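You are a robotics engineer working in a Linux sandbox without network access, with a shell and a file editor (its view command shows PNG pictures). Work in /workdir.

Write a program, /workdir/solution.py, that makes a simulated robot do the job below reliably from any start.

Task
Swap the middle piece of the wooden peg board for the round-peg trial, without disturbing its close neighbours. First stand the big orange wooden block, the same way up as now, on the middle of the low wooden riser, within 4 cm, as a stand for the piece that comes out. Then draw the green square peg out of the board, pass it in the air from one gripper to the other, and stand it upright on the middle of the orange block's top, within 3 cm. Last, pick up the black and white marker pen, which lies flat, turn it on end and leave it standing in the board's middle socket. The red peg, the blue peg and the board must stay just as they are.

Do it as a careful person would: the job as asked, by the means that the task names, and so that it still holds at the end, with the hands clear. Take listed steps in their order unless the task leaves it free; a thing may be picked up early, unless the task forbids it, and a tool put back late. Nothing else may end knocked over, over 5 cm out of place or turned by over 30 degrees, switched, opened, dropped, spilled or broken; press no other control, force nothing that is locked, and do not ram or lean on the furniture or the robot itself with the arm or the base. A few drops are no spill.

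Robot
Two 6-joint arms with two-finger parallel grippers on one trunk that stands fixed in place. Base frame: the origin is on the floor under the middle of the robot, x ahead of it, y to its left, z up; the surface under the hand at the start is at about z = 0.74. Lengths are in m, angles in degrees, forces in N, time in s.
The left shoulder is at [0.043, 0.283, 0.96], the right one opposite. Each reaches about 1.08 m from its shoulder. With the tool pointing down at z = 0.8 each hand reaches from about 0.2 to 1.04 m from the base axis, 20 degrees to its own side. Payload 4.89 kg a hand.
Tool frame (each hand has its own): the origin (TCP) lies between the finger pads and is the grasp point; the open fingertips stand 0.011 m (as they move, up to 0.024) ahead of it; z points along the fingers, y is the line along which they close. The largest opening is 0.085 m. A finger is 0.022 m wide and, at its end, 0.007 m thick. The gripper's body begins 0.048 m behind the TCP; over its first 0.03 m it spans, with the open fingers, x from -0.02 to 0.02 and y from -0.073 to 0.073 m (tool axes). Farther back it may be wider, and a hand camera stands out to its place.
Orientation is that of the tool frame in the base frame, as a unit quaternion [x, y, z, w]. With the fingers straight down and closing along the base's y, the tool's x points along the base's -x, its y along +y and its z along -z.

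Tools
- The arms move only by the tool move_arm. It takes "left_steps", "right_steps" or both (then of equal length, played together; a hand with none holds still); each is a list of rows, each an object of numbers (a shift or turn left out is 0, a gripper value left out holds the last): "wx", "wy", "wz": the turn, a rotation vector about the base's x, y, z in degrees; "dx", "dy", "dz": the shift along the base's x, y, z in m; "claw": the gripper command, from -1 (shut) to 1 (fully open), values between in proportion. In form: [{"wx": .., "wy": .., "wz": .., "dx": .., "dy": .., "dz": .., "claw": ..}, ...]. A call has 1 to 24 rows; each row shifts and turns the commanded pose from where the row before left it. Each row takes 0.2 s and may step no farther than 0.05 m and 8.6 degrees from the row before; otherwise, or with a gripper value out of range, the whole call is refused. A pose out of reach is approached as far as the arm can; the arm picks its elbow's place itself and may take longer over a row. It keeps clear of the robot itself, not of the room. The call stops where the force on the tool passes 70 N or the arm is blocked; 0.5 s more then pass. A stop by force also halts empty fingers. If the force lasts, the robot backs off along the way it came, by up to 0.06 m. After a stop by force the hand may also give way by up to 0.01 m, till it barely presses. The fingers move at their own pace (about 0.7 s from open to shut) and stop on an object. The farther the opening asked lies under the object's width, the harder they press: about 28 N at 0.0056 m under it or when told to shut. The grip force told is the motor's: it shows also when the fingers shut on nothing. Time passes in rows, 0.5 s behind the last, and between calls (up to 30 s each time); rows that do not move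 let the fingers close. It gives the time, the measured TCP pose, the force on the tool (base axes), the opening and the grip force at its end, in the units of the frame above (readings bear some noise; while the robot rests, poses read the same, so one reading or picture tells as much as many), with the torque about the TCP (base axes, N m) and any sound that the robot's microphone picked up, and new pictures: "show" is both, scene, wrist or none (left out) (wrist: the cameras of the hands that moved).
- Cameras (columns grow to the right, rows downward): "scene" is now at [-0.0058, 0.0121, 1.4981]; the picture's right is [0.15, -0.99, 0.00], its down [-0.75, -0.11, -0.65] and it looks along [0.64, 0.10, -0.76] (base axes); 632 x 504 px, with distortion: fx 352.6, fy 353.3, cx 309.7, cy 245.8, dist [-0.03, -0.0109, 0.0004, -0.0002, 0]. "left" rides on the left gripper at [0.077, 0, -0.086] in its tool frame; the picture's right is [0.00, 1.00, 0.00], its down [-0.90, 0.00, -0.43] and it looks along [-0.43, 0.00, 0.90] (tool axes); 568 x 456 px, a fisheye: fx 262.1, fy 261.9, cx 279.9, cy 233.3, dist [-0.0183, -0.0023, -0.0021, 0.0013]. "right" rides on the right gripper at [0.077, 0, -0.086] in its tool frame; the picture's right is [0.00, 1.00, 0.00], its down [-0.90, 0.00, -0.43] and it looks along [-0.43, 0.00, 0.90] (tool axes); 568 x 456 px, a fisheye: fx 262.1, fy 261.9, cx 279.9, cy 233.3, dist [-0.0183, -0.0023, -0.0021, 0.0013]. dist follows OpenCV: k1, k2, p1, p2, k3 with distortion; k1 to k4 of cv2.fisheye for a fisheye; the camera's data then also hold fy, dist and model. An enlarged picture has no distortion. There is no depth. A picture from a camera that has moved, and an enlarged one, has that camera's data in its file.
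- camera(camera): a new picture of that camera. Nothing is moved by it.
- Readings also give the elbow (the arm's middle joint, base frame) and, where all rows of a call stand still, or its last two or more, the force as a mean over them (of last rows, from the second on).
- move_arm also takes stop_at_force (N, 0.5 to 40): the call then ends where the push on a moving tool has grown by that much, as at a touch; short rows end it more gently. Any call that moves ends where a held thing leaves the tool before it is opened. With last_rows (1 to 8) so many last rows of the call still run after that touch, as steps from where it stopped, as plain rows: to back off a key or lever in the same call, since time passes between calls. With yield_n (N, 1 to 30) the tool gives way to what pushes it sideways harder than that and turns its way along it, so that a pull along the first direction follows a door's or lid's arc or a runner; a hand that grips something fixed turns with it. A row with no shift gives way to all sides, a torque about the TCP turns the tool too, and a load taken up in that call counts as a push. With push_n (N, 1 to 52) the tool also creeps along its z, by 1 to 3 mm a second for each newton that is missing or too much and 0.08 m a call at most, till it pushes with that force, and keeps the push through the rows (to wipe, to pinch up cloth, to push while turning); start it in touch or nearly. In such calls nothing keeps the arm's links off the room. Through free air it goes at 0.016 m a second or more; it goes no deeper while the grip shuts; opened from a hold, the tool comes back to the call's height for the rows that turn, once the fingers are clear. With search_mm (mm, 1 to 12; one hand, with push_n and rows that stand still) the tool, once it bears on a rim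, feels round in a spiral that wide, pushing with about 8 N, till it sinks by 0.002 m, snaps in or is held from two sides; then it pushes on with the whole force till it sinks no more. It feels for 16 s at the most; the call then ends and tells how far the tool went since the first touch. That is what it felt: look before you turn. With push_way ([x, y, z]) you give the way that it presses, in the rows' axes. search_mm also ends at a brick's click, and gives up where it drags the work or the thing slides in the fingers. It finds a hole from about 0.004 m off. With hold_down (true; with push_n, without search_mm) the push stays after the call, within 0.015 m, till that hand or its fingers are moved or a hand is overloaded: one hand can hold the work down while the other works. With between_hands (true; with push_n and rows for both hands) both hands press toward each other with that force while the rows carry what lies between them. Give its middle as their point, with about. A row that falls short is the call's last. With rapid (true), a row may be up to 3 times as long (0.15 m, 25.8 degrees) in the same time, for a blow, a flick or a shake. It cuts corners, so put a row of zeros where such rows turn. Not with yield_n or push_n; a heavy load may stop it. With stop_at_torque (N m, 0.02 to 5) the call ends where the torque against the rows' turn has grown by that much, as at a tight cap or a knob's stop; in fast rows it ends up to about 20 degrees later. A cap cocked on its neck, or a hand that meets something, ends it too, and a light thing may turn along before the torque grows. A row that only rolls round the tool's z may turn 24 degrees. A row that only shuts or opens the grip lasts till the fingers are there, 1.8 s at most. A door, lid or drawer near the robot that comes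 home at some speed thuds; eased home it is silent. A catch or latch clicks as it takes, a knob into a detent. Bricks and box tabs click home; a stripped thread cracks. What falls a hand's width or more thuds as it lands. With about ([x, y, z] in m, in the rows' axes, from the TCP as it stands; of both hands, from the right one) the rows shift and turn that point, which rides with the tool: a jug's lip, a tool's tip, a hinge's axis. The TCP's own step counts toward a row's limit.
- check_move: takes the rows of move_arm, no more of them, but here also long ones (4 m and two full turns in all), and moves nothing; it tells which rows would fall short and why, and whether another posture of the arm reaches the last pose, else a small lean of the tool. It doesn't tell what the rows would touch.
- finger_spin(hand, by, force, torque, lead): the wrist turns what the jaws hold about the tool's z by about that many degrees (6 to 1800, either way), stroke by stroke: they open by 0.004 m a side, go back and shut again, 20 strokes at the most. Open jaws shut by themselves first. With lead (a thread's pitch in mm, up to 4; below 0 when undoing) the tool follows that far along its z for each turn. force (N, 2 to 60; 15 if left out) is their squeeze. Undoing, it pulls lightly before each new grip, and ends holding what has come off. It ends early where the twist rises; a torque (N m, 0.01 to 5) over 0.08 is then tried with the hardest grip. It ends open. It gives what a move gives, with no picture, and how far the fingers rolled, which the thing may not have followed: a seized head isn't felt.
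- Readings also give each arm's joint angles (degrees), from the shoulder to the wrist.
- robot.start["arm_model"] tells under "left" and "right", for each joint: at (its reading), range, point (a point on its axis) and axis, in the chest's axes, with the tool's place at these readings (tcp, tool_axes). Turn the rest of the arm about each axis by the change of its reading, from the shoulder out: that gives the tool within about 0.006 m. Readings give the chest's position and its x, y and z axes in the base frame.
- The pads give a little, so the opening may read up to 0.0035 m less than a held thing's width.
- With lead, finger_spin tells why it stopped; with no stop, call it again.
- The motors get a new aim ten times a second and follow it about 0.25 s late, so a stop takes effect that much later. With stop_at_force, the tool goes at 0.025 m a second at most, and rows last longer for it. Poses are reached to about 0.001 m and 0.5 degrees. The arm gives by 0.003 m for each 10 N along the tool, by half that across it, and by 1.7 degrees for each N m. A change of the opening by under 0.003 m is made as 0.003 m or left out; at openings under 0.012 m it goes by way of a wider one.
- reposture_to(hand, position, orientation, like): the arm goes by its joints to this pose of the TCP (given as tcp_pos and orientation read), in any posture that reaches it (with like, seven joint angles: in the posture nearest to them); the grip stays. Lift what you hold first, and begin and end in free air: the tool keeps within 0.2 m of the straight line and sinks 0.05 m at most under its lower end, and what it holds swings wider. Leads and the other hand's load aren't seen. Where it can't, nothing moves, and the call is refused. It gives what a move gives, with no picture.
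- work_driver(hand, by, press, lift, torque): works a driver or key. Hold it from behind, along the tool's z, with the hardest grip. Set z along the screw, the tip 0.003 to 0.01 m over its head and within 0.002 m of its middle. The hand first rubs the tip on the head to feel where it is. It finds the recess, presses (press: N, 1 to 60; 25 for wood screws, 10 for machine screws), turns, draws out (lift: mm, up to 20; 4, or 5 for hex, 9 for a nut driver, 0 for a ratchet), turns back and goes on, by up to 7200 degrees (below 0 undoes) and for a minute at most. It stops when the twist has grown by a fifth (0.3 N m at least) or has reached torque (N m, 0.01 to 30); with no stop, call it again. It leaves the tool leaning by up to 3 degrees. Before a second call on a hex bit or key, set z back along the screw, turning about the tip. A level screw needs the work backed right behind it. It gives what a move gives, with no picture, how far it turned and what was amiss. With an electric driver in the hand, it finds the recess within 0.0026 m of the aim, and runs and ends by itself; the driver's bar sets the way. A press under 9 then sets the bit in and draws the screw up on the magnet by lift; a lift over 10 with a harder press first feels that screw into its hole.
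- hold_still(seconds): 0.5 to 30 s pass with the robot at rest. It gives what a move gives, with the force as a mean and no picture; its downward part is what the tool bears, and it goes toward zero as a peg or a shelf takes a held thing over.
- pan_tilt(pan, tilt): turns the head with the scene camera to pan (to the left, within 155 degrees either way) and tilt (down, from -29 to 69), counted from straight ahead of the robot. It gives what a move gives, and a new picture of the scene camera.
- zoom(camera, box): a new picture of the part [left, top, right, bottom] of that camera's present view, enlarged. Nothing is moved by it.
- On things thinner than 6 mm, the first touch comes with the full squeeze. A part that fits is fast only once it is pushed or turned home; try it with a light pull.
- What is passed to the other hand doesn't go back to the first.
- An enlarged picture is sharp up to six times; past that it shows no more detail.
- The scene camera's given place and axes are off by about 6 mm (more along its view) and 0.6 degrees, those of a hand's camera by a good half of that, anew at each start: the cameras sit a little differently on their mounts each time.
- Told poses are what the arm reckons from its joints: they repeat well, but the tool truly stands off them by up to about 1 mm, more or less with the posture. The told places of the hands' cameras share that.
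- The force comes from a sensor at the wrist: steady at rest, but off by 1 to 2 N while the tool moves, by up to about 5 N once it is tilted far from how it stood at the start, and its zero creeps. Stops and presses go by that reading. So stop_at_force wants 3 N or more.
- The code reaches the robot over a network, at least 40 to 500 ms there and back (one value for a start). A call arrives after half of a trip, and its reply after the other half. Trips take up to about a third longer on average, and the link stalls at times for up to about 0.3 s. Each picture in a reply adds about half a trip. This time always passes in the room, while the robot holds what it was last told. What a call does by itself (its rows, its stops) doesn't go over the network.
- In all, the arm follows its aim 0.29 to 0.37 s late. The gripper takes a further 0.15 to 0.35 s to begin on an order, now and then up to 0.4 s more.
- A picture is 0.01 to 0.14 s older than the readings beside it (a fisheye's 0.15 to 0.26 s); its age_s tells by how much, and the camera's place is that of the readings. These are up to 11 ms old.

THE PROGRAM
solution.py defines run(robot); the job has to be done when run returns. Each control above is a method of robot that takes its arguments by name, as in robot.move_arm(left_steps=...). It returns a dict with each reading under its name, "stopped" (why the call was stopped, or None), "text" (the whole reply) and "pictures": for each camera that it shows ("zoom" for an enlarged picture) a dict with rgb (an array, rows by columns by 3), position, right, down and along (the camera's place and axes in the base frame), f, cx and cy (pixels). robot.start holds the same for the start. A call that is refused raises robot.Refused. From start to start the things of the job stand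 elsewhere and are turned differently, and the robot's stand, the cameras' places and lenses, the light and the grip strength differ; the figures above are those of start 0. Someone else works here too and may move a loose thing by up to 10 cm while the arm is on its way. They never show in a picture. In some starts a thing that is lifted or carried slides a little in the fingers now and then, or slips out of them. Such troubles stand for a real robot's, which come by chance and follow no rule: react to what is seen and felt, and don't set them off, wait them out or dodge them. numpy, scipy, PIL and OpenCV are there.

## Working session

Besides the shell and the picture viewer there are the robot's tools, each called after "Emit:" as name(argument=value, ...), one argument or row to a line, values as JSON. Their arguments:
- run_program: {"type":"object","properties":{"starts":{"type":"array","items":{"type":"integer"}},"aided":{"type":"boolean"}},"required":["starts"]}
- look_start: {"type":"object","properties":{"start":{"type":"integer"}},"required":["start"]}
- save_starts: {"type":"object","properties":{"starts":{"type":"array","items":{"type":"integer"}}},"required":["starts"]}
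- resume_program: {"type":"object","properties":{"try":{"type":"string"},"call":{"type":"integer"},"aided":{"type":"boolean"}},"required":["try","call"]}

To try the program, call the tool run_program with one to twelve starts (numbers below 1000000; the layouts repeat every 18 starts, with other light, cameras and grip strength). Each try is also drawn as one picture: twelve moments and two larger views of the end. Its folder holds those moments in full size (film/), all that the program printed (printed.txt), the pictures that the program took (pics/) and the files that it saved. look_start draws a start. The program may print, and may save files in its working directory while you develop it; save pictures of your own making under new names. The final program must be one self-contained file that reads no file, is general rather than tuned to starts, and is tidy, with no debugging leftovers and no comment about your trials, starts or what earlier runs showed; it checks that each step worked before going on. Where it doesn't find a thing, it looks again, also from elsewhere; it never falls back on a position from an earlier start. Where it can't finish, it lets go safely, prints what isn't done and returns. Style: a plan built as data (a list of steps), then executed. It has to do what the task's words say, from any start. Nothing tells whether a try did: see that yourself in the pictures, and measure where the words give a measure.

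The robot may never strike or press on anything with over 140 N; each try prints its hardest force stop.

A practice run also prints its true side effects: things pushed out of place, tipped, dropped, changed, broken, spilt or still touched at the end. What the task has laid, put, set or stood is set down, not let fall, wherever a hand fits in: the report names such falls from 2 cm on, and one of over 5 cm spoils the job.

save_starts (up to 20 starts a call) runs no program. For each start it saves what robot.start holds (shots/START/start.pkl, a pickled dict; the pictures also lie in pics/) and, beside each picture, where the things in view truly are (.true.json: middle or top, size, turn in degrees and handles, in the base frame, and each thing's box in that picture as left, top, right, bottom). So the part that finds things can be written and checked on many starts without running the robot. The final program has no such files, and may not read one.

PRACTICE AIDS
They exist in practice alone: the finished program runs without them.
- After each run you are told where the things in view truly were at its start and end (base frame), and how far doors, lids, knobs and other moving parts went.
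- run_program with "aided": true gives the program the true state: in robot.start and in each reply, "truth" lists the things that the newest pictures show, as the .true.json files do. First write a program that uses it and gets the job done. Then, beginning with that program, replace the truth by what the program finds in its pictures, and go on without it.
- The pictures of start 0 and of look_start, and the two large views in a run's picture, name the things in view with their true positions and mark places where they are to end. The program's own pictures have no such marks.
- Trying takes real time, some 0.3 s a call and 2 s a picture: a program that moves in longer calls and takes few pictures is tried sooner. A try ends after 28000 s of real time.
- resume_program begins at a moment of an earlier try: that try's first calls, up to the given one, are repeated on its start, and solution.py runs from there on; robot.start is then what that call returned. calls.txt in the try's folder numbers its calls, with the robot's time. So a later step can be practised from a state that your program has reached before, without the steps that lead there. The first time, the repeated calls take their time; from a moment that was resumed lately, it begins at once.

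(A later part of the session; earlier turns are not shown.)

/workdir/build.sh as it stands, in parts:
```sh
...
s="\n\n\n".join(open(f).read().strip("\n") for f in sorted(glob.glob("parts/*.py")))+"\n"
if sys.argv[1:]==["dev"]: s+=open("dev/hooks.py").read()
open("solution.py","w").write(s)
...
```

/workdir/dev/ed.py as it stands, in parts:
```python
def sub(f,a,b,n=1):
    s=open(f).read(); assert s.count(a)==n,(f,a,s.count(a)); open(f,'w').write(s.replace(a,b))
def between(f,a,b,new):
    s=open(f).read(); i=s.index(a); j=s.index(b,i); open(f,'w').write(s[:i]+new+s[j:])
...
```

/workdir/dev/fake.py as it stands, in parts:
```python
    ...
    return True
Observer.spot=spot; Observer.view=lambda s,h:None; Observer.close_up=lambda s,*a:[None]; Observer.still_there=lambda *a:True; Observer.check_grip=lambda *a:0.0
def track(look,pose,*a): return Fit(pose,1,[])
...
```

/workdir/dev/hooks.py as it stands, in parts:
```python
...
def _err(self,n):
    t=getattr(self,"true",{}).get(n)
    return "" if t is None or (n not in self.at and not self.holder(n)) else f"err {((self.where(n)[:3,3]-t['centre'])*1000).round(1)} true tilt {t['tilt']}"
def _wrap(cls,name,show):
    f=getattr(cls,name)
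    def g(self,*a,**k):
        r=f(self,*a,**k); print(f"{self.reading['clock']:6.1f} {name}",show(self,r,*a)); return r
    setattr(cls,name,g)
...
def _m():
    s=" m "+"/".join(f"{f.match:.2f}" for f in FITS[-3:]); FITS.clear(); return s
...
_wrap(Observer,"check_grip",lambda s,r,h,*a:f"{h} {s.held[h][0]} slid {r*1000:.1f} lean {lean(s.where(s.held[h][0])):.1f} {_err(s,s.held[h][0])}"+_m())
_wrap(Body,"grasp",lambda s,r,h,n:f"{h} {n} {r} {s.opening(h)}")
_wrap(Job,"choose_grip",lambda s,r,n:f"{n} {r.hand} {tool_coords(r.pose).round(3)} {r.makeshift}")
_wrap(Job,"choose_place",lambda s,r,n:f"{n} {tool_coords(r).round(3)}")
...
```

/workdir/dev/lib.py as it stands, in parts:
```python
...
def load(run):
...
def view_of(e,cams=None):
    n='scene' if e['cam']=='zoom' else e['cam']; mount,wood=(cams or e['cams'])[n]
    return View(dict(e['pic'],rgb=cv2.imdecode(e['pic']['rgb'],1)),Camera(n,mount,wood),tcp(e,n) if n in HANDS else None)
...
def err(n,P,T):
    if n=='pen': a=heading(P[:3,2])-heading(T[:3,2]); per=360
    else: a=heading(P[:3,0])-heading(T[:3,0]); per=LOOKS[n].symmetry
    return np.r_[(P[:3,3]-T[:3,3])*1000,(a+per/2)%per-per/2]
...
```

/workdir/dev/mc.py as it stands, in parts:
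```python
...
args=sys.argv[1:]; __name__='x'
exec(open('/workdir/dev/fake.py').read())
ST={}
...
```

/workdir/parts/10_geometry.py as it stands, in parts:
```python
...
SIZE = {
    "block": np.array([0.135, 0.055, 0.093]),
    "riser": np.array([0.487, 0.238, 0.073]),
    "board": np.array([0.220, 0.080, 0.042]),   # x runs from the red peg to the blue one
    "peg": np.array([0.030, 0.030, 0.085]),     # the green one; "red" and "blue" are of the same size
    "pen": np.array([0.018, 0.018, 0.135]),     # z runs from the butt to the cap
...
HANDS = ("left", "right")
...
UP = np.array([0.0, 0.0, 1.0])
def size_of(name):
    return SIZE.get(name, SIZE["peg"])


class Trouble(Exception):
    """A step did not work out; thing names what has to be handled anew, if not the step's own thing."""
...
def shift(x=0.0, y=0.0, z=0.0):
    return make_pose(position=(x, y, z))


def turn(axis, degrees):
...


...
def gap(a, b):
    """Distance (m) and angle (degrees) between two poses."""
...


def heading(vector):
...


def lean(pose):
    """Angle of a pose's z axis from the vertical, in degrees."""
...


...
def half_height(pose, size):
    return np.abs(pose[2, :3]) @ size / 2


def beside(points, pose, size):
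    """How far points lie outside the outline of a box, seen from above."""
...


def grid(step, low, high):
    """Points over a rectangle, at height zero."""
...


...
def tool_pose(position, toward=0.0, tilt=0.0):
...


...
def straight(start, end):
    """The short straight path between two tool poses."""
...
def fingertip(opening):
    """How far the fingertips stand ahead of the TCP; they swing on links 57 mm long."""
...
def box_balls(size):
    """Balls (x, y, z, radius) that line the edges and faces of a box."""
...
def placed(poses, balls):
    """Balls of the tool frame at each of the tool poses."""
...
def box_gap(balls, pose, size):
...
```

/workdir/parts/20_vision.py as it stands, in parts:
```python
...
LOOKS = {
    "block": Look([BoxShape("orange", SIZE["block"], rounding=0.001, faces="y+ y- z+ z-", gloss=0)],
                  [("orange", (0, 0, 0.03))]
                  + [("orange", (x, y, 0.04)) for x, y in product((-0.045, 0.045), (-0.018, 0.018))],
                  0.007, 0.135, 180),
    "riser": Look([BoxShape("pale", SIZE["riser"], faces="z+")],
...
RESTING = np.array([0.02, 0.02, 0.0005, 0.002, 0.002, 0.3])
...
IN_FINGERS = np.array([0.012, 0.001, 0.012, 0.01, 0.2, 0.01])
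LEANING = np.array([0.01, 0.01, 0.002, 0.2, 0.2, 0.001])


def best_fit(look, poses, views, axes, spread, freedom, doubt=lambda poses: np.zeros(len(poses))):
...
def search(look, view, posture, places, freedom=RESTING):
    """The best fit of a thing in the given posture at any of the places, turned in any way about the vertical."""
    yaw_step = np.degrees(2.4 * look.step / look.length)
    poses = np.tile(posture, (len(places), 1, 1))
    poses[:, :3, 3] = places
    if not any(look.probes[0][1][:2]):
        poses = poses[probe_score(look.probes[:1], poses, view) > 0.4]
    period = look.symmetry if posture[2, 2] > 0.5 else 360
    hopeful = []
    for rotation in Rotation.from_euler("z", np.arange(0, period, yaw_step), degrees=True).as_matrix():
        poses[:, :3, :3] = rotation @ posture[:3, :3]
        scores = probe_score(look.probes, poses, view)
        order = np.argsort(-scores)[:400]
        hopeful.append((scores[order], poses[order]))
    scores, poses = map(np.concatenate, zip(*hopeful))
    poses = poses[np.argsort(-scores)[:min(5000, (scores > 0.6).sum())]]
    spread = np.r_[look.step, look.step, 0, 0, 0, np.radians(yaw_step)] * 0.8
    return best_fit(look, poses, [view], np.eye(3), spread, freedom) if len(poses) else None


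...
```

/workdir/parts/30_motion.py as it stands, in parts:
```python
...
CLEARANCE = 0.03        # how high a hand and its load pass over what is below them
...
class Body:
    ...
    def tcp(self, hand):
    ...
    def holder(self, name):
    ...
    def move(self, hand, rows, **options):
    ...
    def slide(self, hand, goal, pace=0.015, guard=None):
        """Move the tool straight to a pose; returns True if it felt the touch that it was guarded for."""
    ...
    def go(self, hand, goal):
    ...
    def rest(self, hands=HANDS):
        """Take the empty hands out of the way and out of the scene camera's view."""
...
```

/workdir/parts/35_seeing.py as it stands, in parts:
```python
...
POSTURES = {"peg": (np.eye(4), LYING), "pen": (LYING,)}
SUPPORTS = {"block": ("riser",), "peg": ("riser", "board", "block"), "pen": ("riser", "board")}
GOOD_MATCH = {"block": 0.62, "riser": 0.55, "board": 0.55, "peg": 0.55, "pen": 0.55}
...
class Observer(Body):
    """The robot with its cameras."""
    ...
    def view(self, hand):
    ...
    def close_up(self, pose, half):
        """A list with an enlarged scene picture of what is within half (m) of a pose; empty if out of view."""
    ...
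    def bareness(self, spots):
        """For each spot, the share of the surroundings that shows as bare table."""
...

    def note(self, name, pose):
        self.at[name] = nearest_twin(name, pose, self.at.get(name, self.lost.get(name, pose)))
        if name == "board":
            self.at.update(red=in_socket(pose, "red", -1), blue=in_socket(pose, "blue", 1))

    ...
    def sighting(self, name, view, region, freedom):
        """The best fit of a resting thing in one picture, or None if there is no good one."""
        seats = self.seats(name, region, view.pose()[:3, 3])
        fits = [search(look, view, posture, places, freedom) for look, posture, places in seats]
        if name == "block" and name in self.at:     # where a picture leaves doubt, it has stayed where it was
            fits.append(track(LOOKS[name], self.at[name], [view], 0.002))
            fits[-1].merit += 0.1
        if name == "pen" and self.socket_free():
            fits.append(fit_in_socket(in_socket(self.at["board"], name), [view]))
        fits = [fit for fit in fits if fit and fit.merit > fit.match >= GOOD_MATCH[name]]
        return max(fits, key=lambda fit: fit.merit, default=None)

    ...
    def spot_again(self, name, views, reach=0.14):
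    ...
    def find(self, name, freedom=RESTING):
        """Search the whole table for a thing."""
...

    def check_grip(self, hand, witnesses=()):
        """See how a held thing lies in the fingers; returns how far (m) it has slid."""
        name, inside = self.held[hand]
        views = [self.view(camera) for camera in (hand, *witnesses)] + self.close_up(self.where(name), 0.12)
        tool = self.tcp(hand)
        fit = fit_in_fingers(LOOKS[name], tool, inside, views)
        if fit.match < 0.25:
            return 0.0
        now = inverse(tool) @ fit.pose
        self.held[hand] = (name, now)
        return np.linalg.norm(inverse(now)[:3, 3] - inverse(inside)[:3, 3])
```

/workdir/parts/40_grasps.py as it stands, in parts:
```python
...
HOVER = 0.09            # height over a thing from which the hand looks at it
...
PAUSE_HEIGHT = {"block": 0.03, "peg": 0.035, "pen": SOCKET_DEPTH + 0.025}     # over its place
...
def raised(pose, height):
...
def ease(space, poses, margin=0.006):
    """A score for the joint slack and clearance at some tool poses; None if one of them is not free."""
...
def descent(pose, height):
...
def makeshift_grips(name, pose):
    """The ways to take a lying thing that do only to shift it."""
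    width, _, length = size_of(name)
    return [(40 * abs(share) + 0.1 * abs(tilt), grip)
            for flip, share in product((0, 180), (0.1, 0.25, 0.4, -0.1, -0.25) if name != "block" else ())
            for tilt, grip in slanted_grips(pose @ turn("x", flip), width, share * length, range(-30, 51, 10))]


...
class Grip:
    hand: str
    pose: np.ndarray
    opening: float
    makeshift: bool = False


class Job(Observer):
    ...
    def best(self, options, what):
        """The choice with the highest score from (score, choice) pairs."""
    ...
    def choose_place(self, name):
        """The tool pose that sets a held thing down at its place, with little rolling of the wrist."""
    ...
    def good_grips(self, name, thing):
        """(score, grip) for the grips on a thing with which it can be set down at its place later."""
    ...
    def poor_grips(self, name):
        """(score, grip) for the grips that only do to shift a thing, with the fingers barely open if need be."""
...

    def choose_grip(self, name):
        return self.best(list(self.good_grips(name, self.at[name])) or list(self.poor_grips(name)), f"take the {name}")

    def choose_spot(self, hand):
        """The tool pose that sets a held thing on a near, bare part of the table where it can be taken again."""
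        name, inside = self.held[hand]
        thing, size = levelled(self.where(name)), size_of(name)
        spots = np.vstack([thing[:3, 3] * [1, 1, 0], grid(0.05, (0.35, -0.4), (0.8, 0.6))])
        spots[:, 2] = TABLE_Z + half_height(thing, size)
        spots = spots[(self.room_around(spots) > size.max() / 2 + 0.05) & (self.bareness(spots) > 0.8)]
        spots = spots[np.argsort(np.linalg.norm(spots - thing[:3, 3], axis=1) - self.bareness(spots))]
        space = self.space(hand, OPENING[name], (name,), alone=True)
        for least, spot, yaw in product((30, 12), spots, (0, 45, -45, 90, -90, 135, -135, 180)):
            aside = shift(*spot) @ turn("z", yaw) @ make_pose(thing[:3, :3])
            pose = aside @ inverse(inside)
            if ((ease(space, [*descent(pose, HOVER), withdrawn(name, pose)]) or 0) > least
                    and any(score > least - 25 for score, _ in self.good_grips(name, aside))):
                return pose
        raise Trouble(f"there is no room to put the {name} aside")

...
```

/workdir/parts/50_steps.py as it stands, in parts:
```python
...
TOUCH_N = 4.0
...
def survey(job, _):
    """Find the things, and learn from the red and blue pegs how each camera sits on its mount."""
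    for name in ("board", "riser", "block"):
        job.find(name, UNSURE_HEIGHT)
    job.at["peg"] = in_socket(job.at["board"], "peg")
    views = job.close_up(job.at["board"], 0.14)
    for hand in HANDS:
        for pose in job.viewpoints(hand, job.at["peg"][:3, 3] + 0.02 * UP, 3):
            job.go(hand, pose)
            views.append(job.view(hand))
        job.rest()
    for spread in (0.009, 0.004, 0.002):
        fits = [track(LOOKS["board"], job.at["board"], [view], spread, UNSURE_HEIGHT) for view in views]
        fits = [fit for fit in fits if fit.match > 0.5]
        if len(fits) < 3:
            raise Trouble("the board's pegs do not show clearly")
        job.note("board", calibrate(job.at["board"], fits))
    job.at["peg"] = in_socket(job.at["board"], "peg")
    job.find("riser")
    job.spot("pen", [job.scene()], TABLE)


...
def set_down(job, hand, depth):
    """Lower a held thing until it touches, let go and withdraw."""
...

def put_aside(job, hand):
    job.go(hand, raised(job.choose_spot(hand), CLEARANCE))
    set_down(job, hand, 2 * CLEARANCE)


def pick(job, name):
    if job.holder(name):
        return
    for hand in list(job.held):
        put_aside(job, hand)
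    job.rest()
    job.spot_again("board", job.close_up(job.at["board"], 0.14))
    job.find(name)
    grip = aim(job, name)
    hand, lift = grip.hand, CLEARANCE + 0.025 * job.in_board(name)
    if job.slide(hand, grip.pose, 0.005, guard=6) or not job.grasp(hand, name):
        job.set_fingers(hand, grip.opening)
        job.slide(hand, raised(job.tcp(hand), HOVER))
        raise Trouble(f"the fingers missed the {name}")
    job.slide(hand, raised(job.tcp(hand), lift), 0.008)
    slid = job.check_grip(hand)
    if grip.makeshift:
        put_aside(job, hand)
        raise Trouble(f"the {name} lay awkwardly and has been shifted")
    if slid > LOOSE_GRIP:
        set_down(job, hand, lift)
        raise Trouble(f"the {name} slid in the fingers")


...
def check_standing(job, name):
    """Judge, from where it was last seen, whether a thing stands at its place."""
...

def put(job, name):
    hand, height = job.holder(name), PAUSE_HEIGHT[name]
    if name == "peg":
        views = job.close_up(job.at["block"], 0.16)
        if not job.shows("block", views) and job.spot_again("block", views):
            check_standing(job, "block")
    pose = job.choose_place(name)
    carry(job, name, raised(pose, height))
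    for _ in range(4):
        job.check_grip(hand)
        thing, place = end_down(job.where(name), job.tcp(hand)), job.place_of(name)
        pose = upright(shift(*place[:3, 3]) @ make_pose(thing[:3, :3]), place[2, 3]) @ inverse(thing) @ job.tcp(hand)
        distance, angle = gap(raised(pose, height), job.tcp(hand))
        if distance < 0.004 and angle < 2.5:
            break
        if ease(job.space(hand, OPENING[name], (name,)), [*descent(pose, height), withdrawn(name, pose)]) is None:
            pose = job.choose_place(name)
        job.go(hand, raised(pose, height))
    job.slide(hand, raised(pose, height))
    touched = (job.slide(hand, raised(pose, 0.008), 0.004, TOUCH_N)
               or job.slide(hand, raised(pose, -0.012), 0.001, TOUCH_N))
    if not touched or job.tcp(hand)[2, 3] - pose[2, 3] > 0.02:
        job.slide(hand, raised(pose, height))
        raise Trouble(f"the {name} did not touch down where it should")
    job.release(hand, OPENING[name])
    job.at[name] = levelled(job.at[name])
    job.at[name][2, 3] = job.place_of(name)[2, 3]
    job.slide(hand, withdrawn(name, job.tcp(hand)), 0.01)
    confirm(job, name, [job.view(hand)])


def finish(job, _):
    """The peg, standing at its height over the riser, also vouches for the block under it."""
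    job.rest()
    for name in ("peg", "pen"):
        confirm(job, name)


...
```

View /workdir/dev/sheet.png

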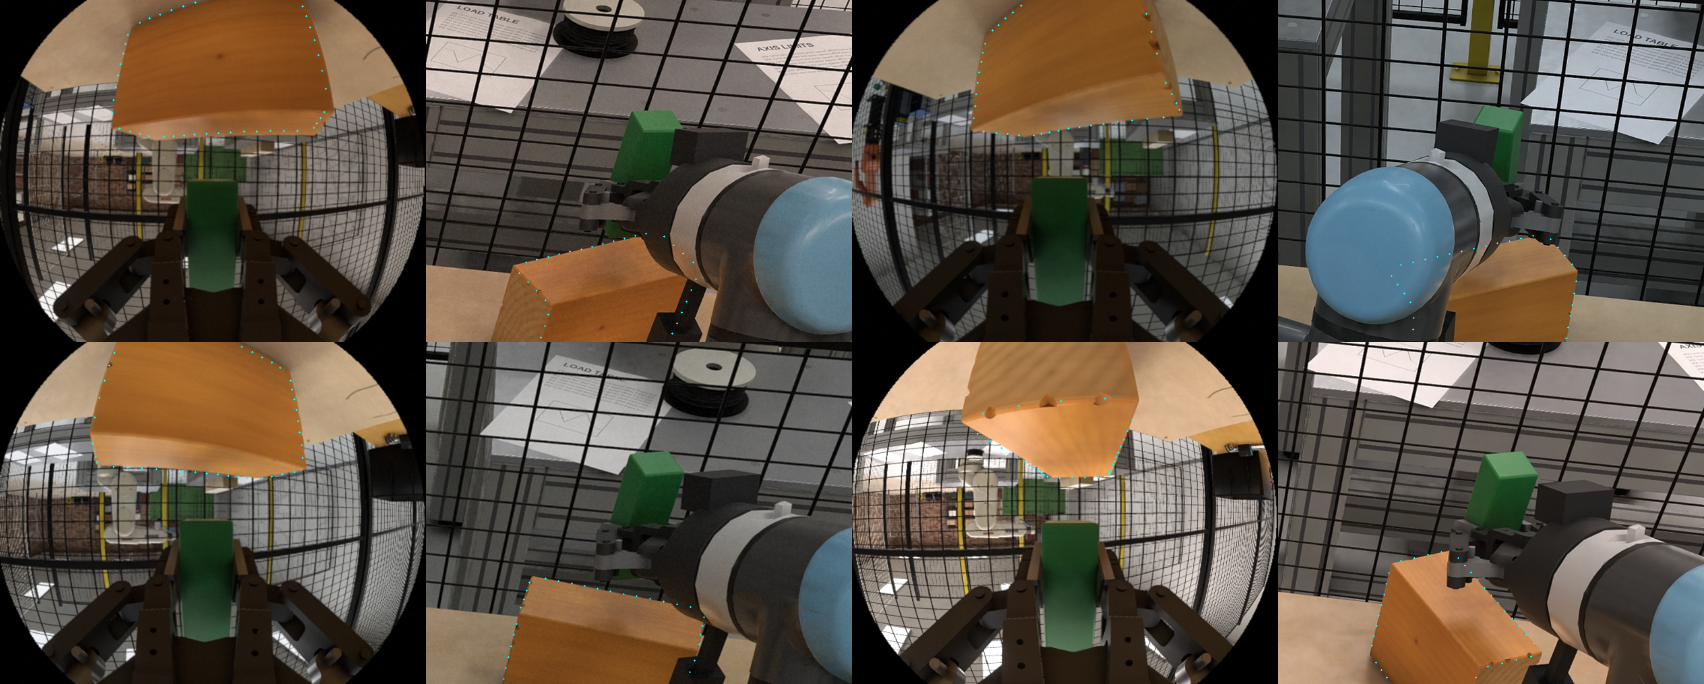

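```bash
cd /workdir && cat > /tmp/v.py <<'EOF'
exec(open('/workdir/dev/lib.py').read())
import os
GOOD_MATCH['block']=0.3
rng=np.random.default_rng(int(sys.argv[1]))
for run in sorted(os.listdir('/workdir/runs')):
    if run[:3]!=sys.argv[1]: continue
    L=load(run)
    idx=[i for i,e in enumerate(L) if e['tag']=='put/check_grip' and any(n=='peg' for n,_ in e['held'].values()) and e['cam'] in HANDS]
    if not idx: continue
    i=idx[-1]; v=view_of(L[i]); B=L[i]['at']['block']; out=[]; t=time.time()
    for d in ((0,0),(.025,0),(-.03,0),(0,.02),rng.normal(size=2)*.05):
        o=Observer.__new__(Observer); o.at=dict(L[i]['at']); o.lost={}; o.overview=None; o.at['block']=B@shift(*d)
        m=o.at['block'][:2,3]; f=o.sighting('block',v,(m-.14,m+.14),RESTING)
        out.append(f"{f.match:.2f} {np.linalg.norm(err('block',f.pose,L[i]['T']['block'])[:2]):3.0f}" if f else 'None')
    print(run,out,round((time.time()-t)/5,1))
EOF
python3 /tmp/v.py 016 > /tmp/a1.txt & python3 /tmp/v.py 017 > /tmp/a2.txt; wait; cat /tmp/a1.txt /tmp/a2.txt
```

```text
016_start434 ['0.74   1', '0.74   1', '0.74   1', '0.74   1', '0.74   1'] 0.7
016_start435 ['0.61   2', '0.61   1', '0.49   4', '0.61   2', 'None'] 0.6
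016_start436 ['0.71   1', '0.71   1', '0.71   1', '0.71   1', '0.71   1'] 0.6
016_start437 ['0.78   2', '0.78   1', '0.82   1', '0.81   1', '0.81   1'] 0.5
016_start438 ['0.58   1', '0.61   1', '0.56   4', '0.56   4', '0.57   2'] 0.6
016_start439 ['0.62   2', '0.62   2', '0.62   2', '0.62   2', '0.62   2'] 0.5
016_start440 ['0.62   1', '0.63   1', '0.63   2', '0.62   1', '0.62   2'] 0.5
016_start441 ['0.64   2', '0.64   2', '0.58   1', '0.64   3', '0.42  26'] 0.6
016_start442 ['0.62   2', '0.64   1', '0.61   2', '0.63   1', '0.60   1'] 0.5
016_start443 ['0.55   2', '0.56   2', '0.36  26', '0.55   2', '0.55   2'] 0.5
016_start444 ['0.58   1', '0.60   1', '0.58   1', '0.58   1', '0.58   1'] 0.5
016_start445 ['0.95   3', '0.95   3', '0.94   3', '0.95   3', '0.95   3'] 0.5
017_start446 ['0.81   1', '0.82   1', '0.79   1', '0.79   1', '0.77   1'] 0.5
017_start448 ['0.85   2', '0.97   1', '0.94   2', '0.97   1', '0.97   1'] 0.5
017_start449 ['0.78   2', '0.77   1', '0.71   3', '0.76   1', '0.76   1'] 0.5
017_start450 ['0.62   3', '0.52   2', '0.57   3', '0.54   2', '0.54   2'] 0.5
017_start451 ['0.74   0', '0.72   1', '0.72   0', '0.74   0', '0.68   0'] 0.6
017_start452 ['0.68   1', '0.68   0', '0.69   0', '0.69   0', '0.68   0'] 0.6
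017_start453 ['0.99   1', '0.99   1', '0.99   1', '0.99   1', '0.99   1'] 0.5
017_start454 ['0.62   1', '0.64   1', '0.62   1', '0.63   1', '0.62   1'] 0.5
017_start455 ['0.56   1', '0.57   1', '0.49   7', '0.52   0', '0.53   1'] 0.5
017_start456 ['0.76   1', '0.76   2', '0.68   2', '0.75   2', '0.76   2'] 0.5
017_start457 ['0.92   2', '0.93   2', '0.92   2', '0.92   2', '0.92   2'] 0.5
```

```bash
cd /workdir && cp -r parts dev/parts_v6 && cat > /tmp/e2.py <<'EOF'
exec(open('dev/ed.py').read())
# ---- vision
sub(V,"posture[2, 2] > 0.5 else 360","posture[2, 2] > 0.999 else 360")
sub(V,"LEANING = np.array([0.01, 0.01, 0.002, 0.2, 0.2, 0.001])\n","LEANING = np.array([0.01, 0.01, 0.002, 0.2, 0.2, 0.001])\nPROPPED = np.array([0.01, 0.01, 0.001, 0.1, 0.1, 0.2])\n")
sub(S,'''SUPPORTS =''','''SLANTS = {"peg": range(15, 85, 8), "pen": (*range(50, 85, 5), *range(100, 135, 5))}     # of one that is propped up
SUPPORTS =''')
sub(S,'''    def note(self, name, pose):''','''    def propped(self, name, view, region):
        """Fits of a fallen thing that leans on the side of another, with its low end on the table or the riser."""
        places, size = grid(LOOKS[name].step, *region), size_of(name)
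        for support in SUPPORTS[name]:
            pose, outline = self.at[support], size_of(support)
            near = places[beside(places, pose, outline) < size.max() / 2] + (pose[2, 3] - outline[2] / 2) * UP
            for posture in (turn("y", slant) for slant in SLANTS[name]):
                fit = search(LOOKS[name], view, posture, near + UP * half_height(posture, size), PROPPED)
                if fit:
                    fit.merit -= 0.1
                    yield fit

    def note(self, name, pose):''')
sub(S,'''        fits = [fit for fit in fits if fit and fit.merit''','''        if name in SLANTS and name in self.lost and not any(fit.match > 0.9 for fit in fits if fit):
            fits.extend(self.propped(name, view, region))
        fits = [fit for fit in fits if fit and fit.merit''')
sub(S,'''    def check_grip(self, hand, witnesses=()):''','''    def block_below(self, hand):
        """Whether a hand's camera sees the block below the peg that it holds; notes where, if that is new."""
        places = self.at["block"][:3, 3] + grid(LOOKS["block"].step, (-0.12, -0.12), (0.12, 0.12))
        fit = search(LOOKS["block"], self.view(hand), np.eye(4), places)
        if fit is None or fit.match < 0.45:
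            return False
        if gap(fit.pose, self.at["block"])[0] > 0.008:
            self.note("block", fit.pose)
        return True

    def check_grip(self, hand, witnesses=()):''')
# ---- grips
sub(G,'''    makeshift: bool = False
''','''    makeshift: bool = False     # it only does to put the thing somewhere else
    drag: np.ndarray = None     # if given, the fingertips press on the thing and draw it along by this shift
''')
between(G,"    def choose_grip(self, name):","    def choose_spot",'''    def ways_out(self, name):
        """(score, shift) for the straight ways along which a lying thing can be drawn into the open."""
        thing, size, riser = self.at[name], size_of(name), self.at["riser"]
        on_riser = beside(thing[None, :3, 3], riser, SIZE["riser"])[0] < 0.001
        others = [other for other in self.at if other != name and not (on_riser and other == "riser")]
        for toward, length in product(range(0, 360, 15), (0.04, 0.08, 0.12, 0.16)):
            way = length * turn("z", toward)[:3, 0]
            sweep = placed(np.array([shift(*share * way) @ thing for share in np.linspace(0, 1, 9)]), box_balls(size))
            gaps = np.min([box_gap(sweep, self.at[other], size_of(other)) for other in others], 0)
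            end = thing[None, :3, 3] + way
            safe = (beside(end, riser, SIZE["riser"] - 0.06) < 0.001 if on_riser else self.bareness(end))[0]
            rolls_off = name == "pen" and abs(np.cross(way, thing[:3, 2])[2]) > 0.025
            if safe > 0.4 and gaps.min() > gaps[0] - 0.001 and not rolls_off:
                yield 500 * min(gaps[-1], 0.06) + 15 * safe - 50 * length - 50 * way[0], way

    def drags(self, name):
        """(score, grip) for pressing the shut fingertips on a thing that no grip fits, to draw it into the open."""
        thing, ways = self.at[name], sorted(self.ways_out(name), key=lambda way: -way[0])[:8]
        top = thing[:3, 3] + UP * size_of(name).min() / 2 / max(np.linalg.norm(thing[:2, 2]), 0.5)
        for hand, toward, tilt in product(HANDS, range(0, 360, 30), (0, -20, 20, -40, 40)):
            space = self.space(hand, 0.0, (name,), alone=True)
            pose = tool_pose(top, heading(thing[:3, 2]) + toward, tilt) @ shift(-0.011 * np.sign(tilt), 0, -fingertip(0))
            for worth, way in ways if ease(space, descent(pose, HOVER), 0.002) else ():
                stroke = straight(pose, shift(*way) @ pose)
                score = ease(space, [*stroke, raised(stroke[-1], HOVER)], 0.002)
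                if score is not None:
                    yield worth + score - 0.3 * abs(tilt), Grip(hand, pose, 0.0, drag=way)

    def choose_grip(self, name):
        options = list(self.good_grips(name, self.at[name]))
        if not options and name != "block":
            options = list(self.poor_grips(name)) or list(self.drags(name))
        return self.best(options, f"take the {name}")

''')
sub(G,'''product((0, 180), (0.1, 0.25, 0.4, -0.1, -0.25) if name != "block" else ())''','''product((0, 180), (0.1, 0.25, 0.4, -0.1, -0.25))''')
# ---- steps
sub(T,'''def put_aside(job, hand):''','''def touch_down(job, hand, pose):
    """Lower the tool by feel; True if it meets something at about the given pose."""
    touched = (job.slide(hand, raised(pose, 0.008), 0.004, TOUCH_N)
               or job.slide(hand, raised(pose, -0.012), 0.001, TOUCH_N))
    return touched and job.tcp(hand)[2, 3] - pose[2, 3] < 0.02


def drag_out(job, name, grip):
    if touch_down(job, grip.hand, grip.pose):
        row = {"dx": float(grip.drag[0] / 24), "dy": float(grip.drag[1] / 24)}
        job.move(grip.hand, [row] * 24, push_n=5, push_way=[0, 0, -1])
        job.at[name] = shift(*grip.drag) @ job.at[name]
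    job.slide(grip.hand, raised(job.tcp(grip.hand), HOVER))


def put_aside(job, hand):''')
sub(T,'''    hand, lift = grip.hand, CLEARANCE''','''    if grip.drag is not None:
        drag_out(job, name, grip)
        raise Trouble(f"the {name} lay where no grip fits and has been drawn out")
    hand, lift = grip.hand, CLEARANCE''')
sub(T,'''    for hand in list(job.held):
        put_aside(job, hand)
    job.rest()
    job.spot_again''','''    if name == "block" and "peg" in job.placed:
        job.placed.discard("peg")
        pick(job, "peg")
    for hand in list(job.held):
        put_aside(job, hand)
    job.rest()
    job.spot_again''')
sub(T,'''            put_aside(job, hand)
            raise Trouble("the block slid in the fingers")''','''            set_down(job, hand, 2 * CLEARANCE)
            raise Trouble("the block slid in the fingers")''')
between(T,"def put(job, name):","    pose = job.choose_place(name)\n    carry",'''def check_block(job):
    """See from afar that nobody has moved the block off its place."""
    job.spot_again("block", job.close_up(job.at["block"], 0.16))
    check_standing(job, "block")


def check_block_below(job, hand):
    """The same from the hand that holds the peg over it, which draws back if it sees no block."""
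    if not job.block_below(hand):
        over = job.tcp(hand)
        job.go(hand, shift(x=-0.3) @ over)
        job.find("block")
        check_standing(job, "block")
        job.go(hand, over)
    check_standing(job, "block")


def put(job, name):
    hand, height = job.holder(name), PAUSE_HEIGHT[name]
    if name == "peg":
        check_block(job)
''')
sub(T,'''        job.check_grip(hand)
        thing, place =''','''        job.check_grip(hand)
        if name == "peg":
            check_block_below(job, hand)
        thing, place =''')
between(T,"    touched = (job.slide(hand, raised(pose, 0.008), 0.004, TOUCH_N)\n               or job.slide(hand, raised(pose, -0.012), 0.001, TOUCH_N))\n    if not","        job.slide(hand, raised(pose, height))\n        raise","    if not touch_down(job, hand, pose):\n")
between(T,"def finish(job, _):","    for name in","def finish(job, _):\n    job.rest()\n    check_block(job)\n")
sub('dev/hooks.py','{r.makeshift}")','{r.makeshift} {r.drag} | lean {lean(s.at[n]):.0f} hd {heading(s.at[n][:3,2]):.0f}")')
sub('dev/hooks.py','_wrap(Body,"grasp"','_wrap(Observer,"block_below",lambda s,r,*a:f"{r} {_err(s,\'block\')}"+_m())\n_wrap(Body,"grasp"')
sub('dev/fake.py',"Observer.still_there=lambda *a:True;","Observer.still_there=Observer.block_below=lambda *a:True;")
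EOF
python3 /tmp/e2.py && ./build.sh dev && python3 dev/fake.py 3 | cut -c1-60; sed -n '/^def pick/,/^def hand_over/p;/^def check_standing/,/^@dataclass/p' parts/50_steps.py
```

```text
== 3 The job is done.
    g:bL [-37. -18.] sl60 [0.41 0.02 0.81] 1s | p:bL [120. -
def pick(job, name):
    if job.holder(name):
        return
    if name == "block" and "peg" in job.placed:
        job.placed.discard("peg")
        pick(job, "peg")
    for hand in list(job.held):
        put_aside(job, hand)
    job.rest()
    job.spot_again("board", job.close_up(job.at["board"], 0.14))
    job.find(name)
    grip = aim(job, name)
    if grip.drag is not None:
        drag_out(job, name, grip)
        raise Trouble(f"the {name} lay where no grip fits and has been drawn out")
    hand, lift = grip.hand, CLEARANCE + 0.025 * job.in_board(name)
    if job.slide(hand, grip.pose, 0.005, guard=6) or not job.grasp(hand, name):
        job.set_fingers(hand, grip.opening)
        job.slide(hand, raised(job.tcp(hand), HOVER))
        raise Trouble(f"the fingers missed the {name}")
    job.slide(hand, raised(job.tcp(hand), lift), 0.008)
    slid = job.check_grip(hand)
    if grip.makeshift:
        put_aside(job, hand)
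        raise Trouble(f"the {name} lay awkwardly and has been shifted")
    if slid > LOOSE_GRIP:
        set_down(job, hand, lift)
        raise Trouble(f"the {name} slid in the fingers")


def hand_over(job, name):
def check_standing(job, name):
    """Judge, from where it was last seen, whether a thing stands at its place."""
    offset = (job.at[name] - job.place_of(name))[:3, 3]
    slant = lean(end_down(job.at[name], make_pose(TOOL_DOWN)) if name == "pen" else job.at[name])
    if np.linalg.norm(offset) > NEAR_ENOUGH[name] or abs(offset[2]) > 0.01 or slant > 15:
        job.placed.discard(name)
        raise Trouble(f"the {name} does not stand at its place", name)
    job.placed.add(name)


def confirm(job, name, hand_views=()):
    """Look at the place where a thing should stand, and elsewhere if it does not show there."""
    if not job.shows(name, [*hand_views, *job.close_up(job.place_of(name), 0.12)]):
        job.placed.discard(name)
        job.rest()
        job.find(name)
    check_standing(job, name)


def check_block(job):
    """See from afar that nobody has moved the block off its place."""
    job.spot_again("block", job.close_up(job.at["block"], 0.16))
    check_standing(job, "block")


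def check_block_below(job, hand):
    """The same from the hand that holds the peg over it, which draws back if it sees no block."""
    if not job.block_below(hand):
        over = job.tcp(hand)
        job.go(hand, shift(x=-0.3) @ over)
        job.find("block")
        check_standing(job, "block")
        job.go(hand, over)
    check_standing(job, "block")


def put(job, name):
    hand, height = job.holder(name), PAUSE_HEIGHT[name]
    if name == "peg":
        check_block(job)
    pose = job.choose_place(name)
    carry(job, name, raised(pose, height))
    for _ in range(4):
        job.check_grip(hand)
        if name == "peg":
            check_block_below(job, hand)
        thing, place = end_down(job.where(name), job.tcp(hand)), job.place_of(name)
        pose = upright(shift(*place[:3, 3]) @ make_pose(thing[:3, :3]), place[2, 3]) @ inverse(thing) @ job.tcp(hand)
        distance, angle = gap(raised(pose, height), job.tcp(hand))
        if distance < 0.004 and angle < 2.5:
            break
        if ease(job.space(hand, OPENING[name], (name,)), [*descent(pose, height), withdrawn(name, pose)]) is None:
            pose = job.choose_place(name)
        job.go(hand, raised(pose, height))
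    job.slide(hand, raised(pose, height))
    if not touch_down(job, hand, pose):
        job.slide(hand, raised(pose, height))
        raise Trouble(f"the {name} did not touch down where it should")
    job.release(hand, OPENING[name])
    job.at[name] = levelled(job.at[name])
    job.at[name][2, 3] = job.place_of(name)[2, 3]
    job.slide(hand, withdrawn(name, job.tcp(hand)), 0.01)
    confirm(job, name, [job.view(hand)])


def finish(job, _):
    job.rest()
    check_block(job)
    for name in ("peg", "pen"):
        confirm(job, name)


@dataclass(frozen=True)
```

```bash
cd /workdir && ls && cat build.sh && wc -l parts/*.py && cat dev/hooks.py && cat dev/ev.sh
```

```text
build.sh
dev
parts
pics
runs
shots
solution.py
start0
#!/bin/sh
cd /workdir
python3 - "$@" <<'PY'
import sys,glob
s="\n\n\n".join(open(f).read().strip("\n") for f in sorted(glob.glob("parts/*.py")))+"\n"
if sys.argv[1:]==["dev"]: s+=open("dev/hooks.py").read()
open("solution.py","w").write(s)
PY
  362 parts/10_geometry.py
  425 parts/20_vision.py
  199 parts/30_motion.py
  216 parts/35_seeing.py
  260 parts/40_grasps.py
  310 parts/50_steps.py
 1772 total


# ======== development hooks (not part of the final program)
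import pickle, sys, traceback
np.set_printoptions(suppress=True,linewidth=200)
NAMES={"wooden block":"block","wooden riser":"riser","peg board":"board","red square peg":"red","green square peg":"peg","blue square peg":"blue","marker pen":"pen"}
LOG=[]; _call=Body.call; LAST={}
def _tag():
    names=[f.name for f in traceback.extract_stack() if f.name in ("survey","aim","pick","hand_over","put","carry","confirm","finish","check_grip","find","put_aside","set_down","back_off","still_there")]
    return "/".join(names)
def call(self,control,**a):
    r=_call(self,control,**a); tag=_tag()
    if r.get("pictures"):
        LOG.append(dict(tag=tag,pictures={k:dict(p,rgb=cv2.imencode(".png",p["rgb"])[1]) for k,p in r["pictures"].items()},truth=r.get("truth"),reading={k:v for k,v in self.reading.items() if k.startswith(("left_","right_","clock"))},held=dict(self.held),at=dict(self.at),cams={n:(c.mount,c.wood) for n,c in self.cameras.items()}))
    if r.get("stopped"): print(f"{self.reading['clock']:6.1f}   stopped:",tag,r["stopped"][:90])
    if control=="check_move" and "fall short" in r["text"]: print("   CHECK",tag,r["text"][-200:])
    for t in r.get("truth") or []:
        n=NAMES.get(t["name"])
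        if n and "centre" in t:
            h=self.holder(n); c=np.array(t["centre"]); self.__dict__.setdefault("true",{})[n]=t
            if h:
                i=apply(inverse(self.tcp(h)),c[None])[0]
                if (n,h) in LAST and np.linalg.norm(i-LAST[n,h])>0.0035: print(f"{self.reading['clock']:6.1f}   TRUE SLIDE {n} in {h} {(LAST[n,h]*1000).round()} -> {(i*1000).round()} tilt {t['tilt']} z {c[2]} {tag}")
                if (n,h) not in LAST or np.linalg.norm(i-LAST[n,h])>0.0035: LAST[n,h]=i
                LAST.pop(n,None)
            else:
                for h in HANDS: LAST.pop((n,h),None)
                if n in LAST and np.linalg.norm(c-LAST[n])>0.003: print(f"{self.reading['clock']:6.1f}   TRUE MOVE {n} {LAST[n]} -> {c} tilt {t['tilt']} {tag}")
                if n not in LAST or np.linalg.norm(c-LAST[n])>0.003: LAST[n]=c
    return r
Body.call=call
def _err(self,n):
    t=getattr(self,"true",{}).get(n)
    return "" if t is None or (n not in self.at and not self.holder(n)) else f"err {((self.where(n)[:3,3]-t['centre'])*1000).round(1)} true tilt {t['tilt']}"
def _wrap(cls,name,show):
    f=getattr(cls,name)
    def g(self,*a,**k):
        r=f(self,*a,**k); print(f"{self.reading['clock']:6.1f} {name}",show(self,r,*a)); return r
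    setattr(cls,name,g)
FITS=[]; _best=best_fit
def best_fit(*a,**k):
    f=_best(*a,**k); FITS.append(f); return f
def _m():
    s=" m "+"/".join(f"{f.match:.2f}" for f in FITS[-3:]); FITS.clear(); return s
_wrap(Observer,"spot",lambda s,r,n,*a:f"{n} {r} {_err(s,n)}"+_m())
_wrap(Observer,"still_there",lambda s,r,n,*a:f"{n} {r}"+_m())
_wrap(Observer,"check_grip",lambda s,r,h,*a:f"{h} {s.held[h][0]} slid {r*1000:.1f} lean {lean(s.where(s.held[h][0])):.1f} {_err(s,s.held[h][0])}"+_m())
_wrap(Observer,"block_below",lambda s,r,*a:f"{r} {_err(s,'block')}"+_m())
_wrap(Body,"grasp",lambda s,r,h,n:f"{h} {n} {r} {s.opening(h)}")
_wrap(Job,"choose_grip",lambda s,r,n:f"{n} {r.hand} {tool_coords(r.pose).round(3)} {r.makeshift} {r.drag} | lean {lean(s.at[n]):.0f} hd {heading(s.at[n][:3,2]):.0f}")
_wrap(Job,"choose_place",lambda s,r,n:f"{n} {tool_coords(r).round(3)}")
_wrap(Job,"choose_meeting",lambda s,r,n:f"{n} {tool_coords(r).round(3)}")
_wrap(Observer,"fence_off",lambda s,r:f"edge {s.walls[-1][0][1,3]+.56:.2f}")
_wrap(Job,"choose_spot",lambda s,r,n:f"{n} {tool_coords(r).round(3)}")
_sock=fit_in_socket
def fit_in_socket(*a):
    f=_sock(*a); (f.match>.4) and print("       in socket",f.pose[:3,3].round(4),f"lean {lean(f.pose):.1f} match {f.match:.2f}"); FITS[-2:]=[f]; return f
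_run=run
def run(robot):
    try: _run(robot)
    except Exception: traceback.print_exc(file=sys.stdout)
    pickle.dump(LOG,open("log.pkl","wb"))
    print("."*10+"\n"*3000)
#!/bin/sh
# events only
for d in "$@"; do echo "=== $d"; grep -v '^\s*$' runs/$d/printed.txt | grep -E 'TRUE|^[a-zA-Z]|False m|left the tool|CHECK|Trace|Error' | grep -v 'left the tool' | cut -c1-150; done
```

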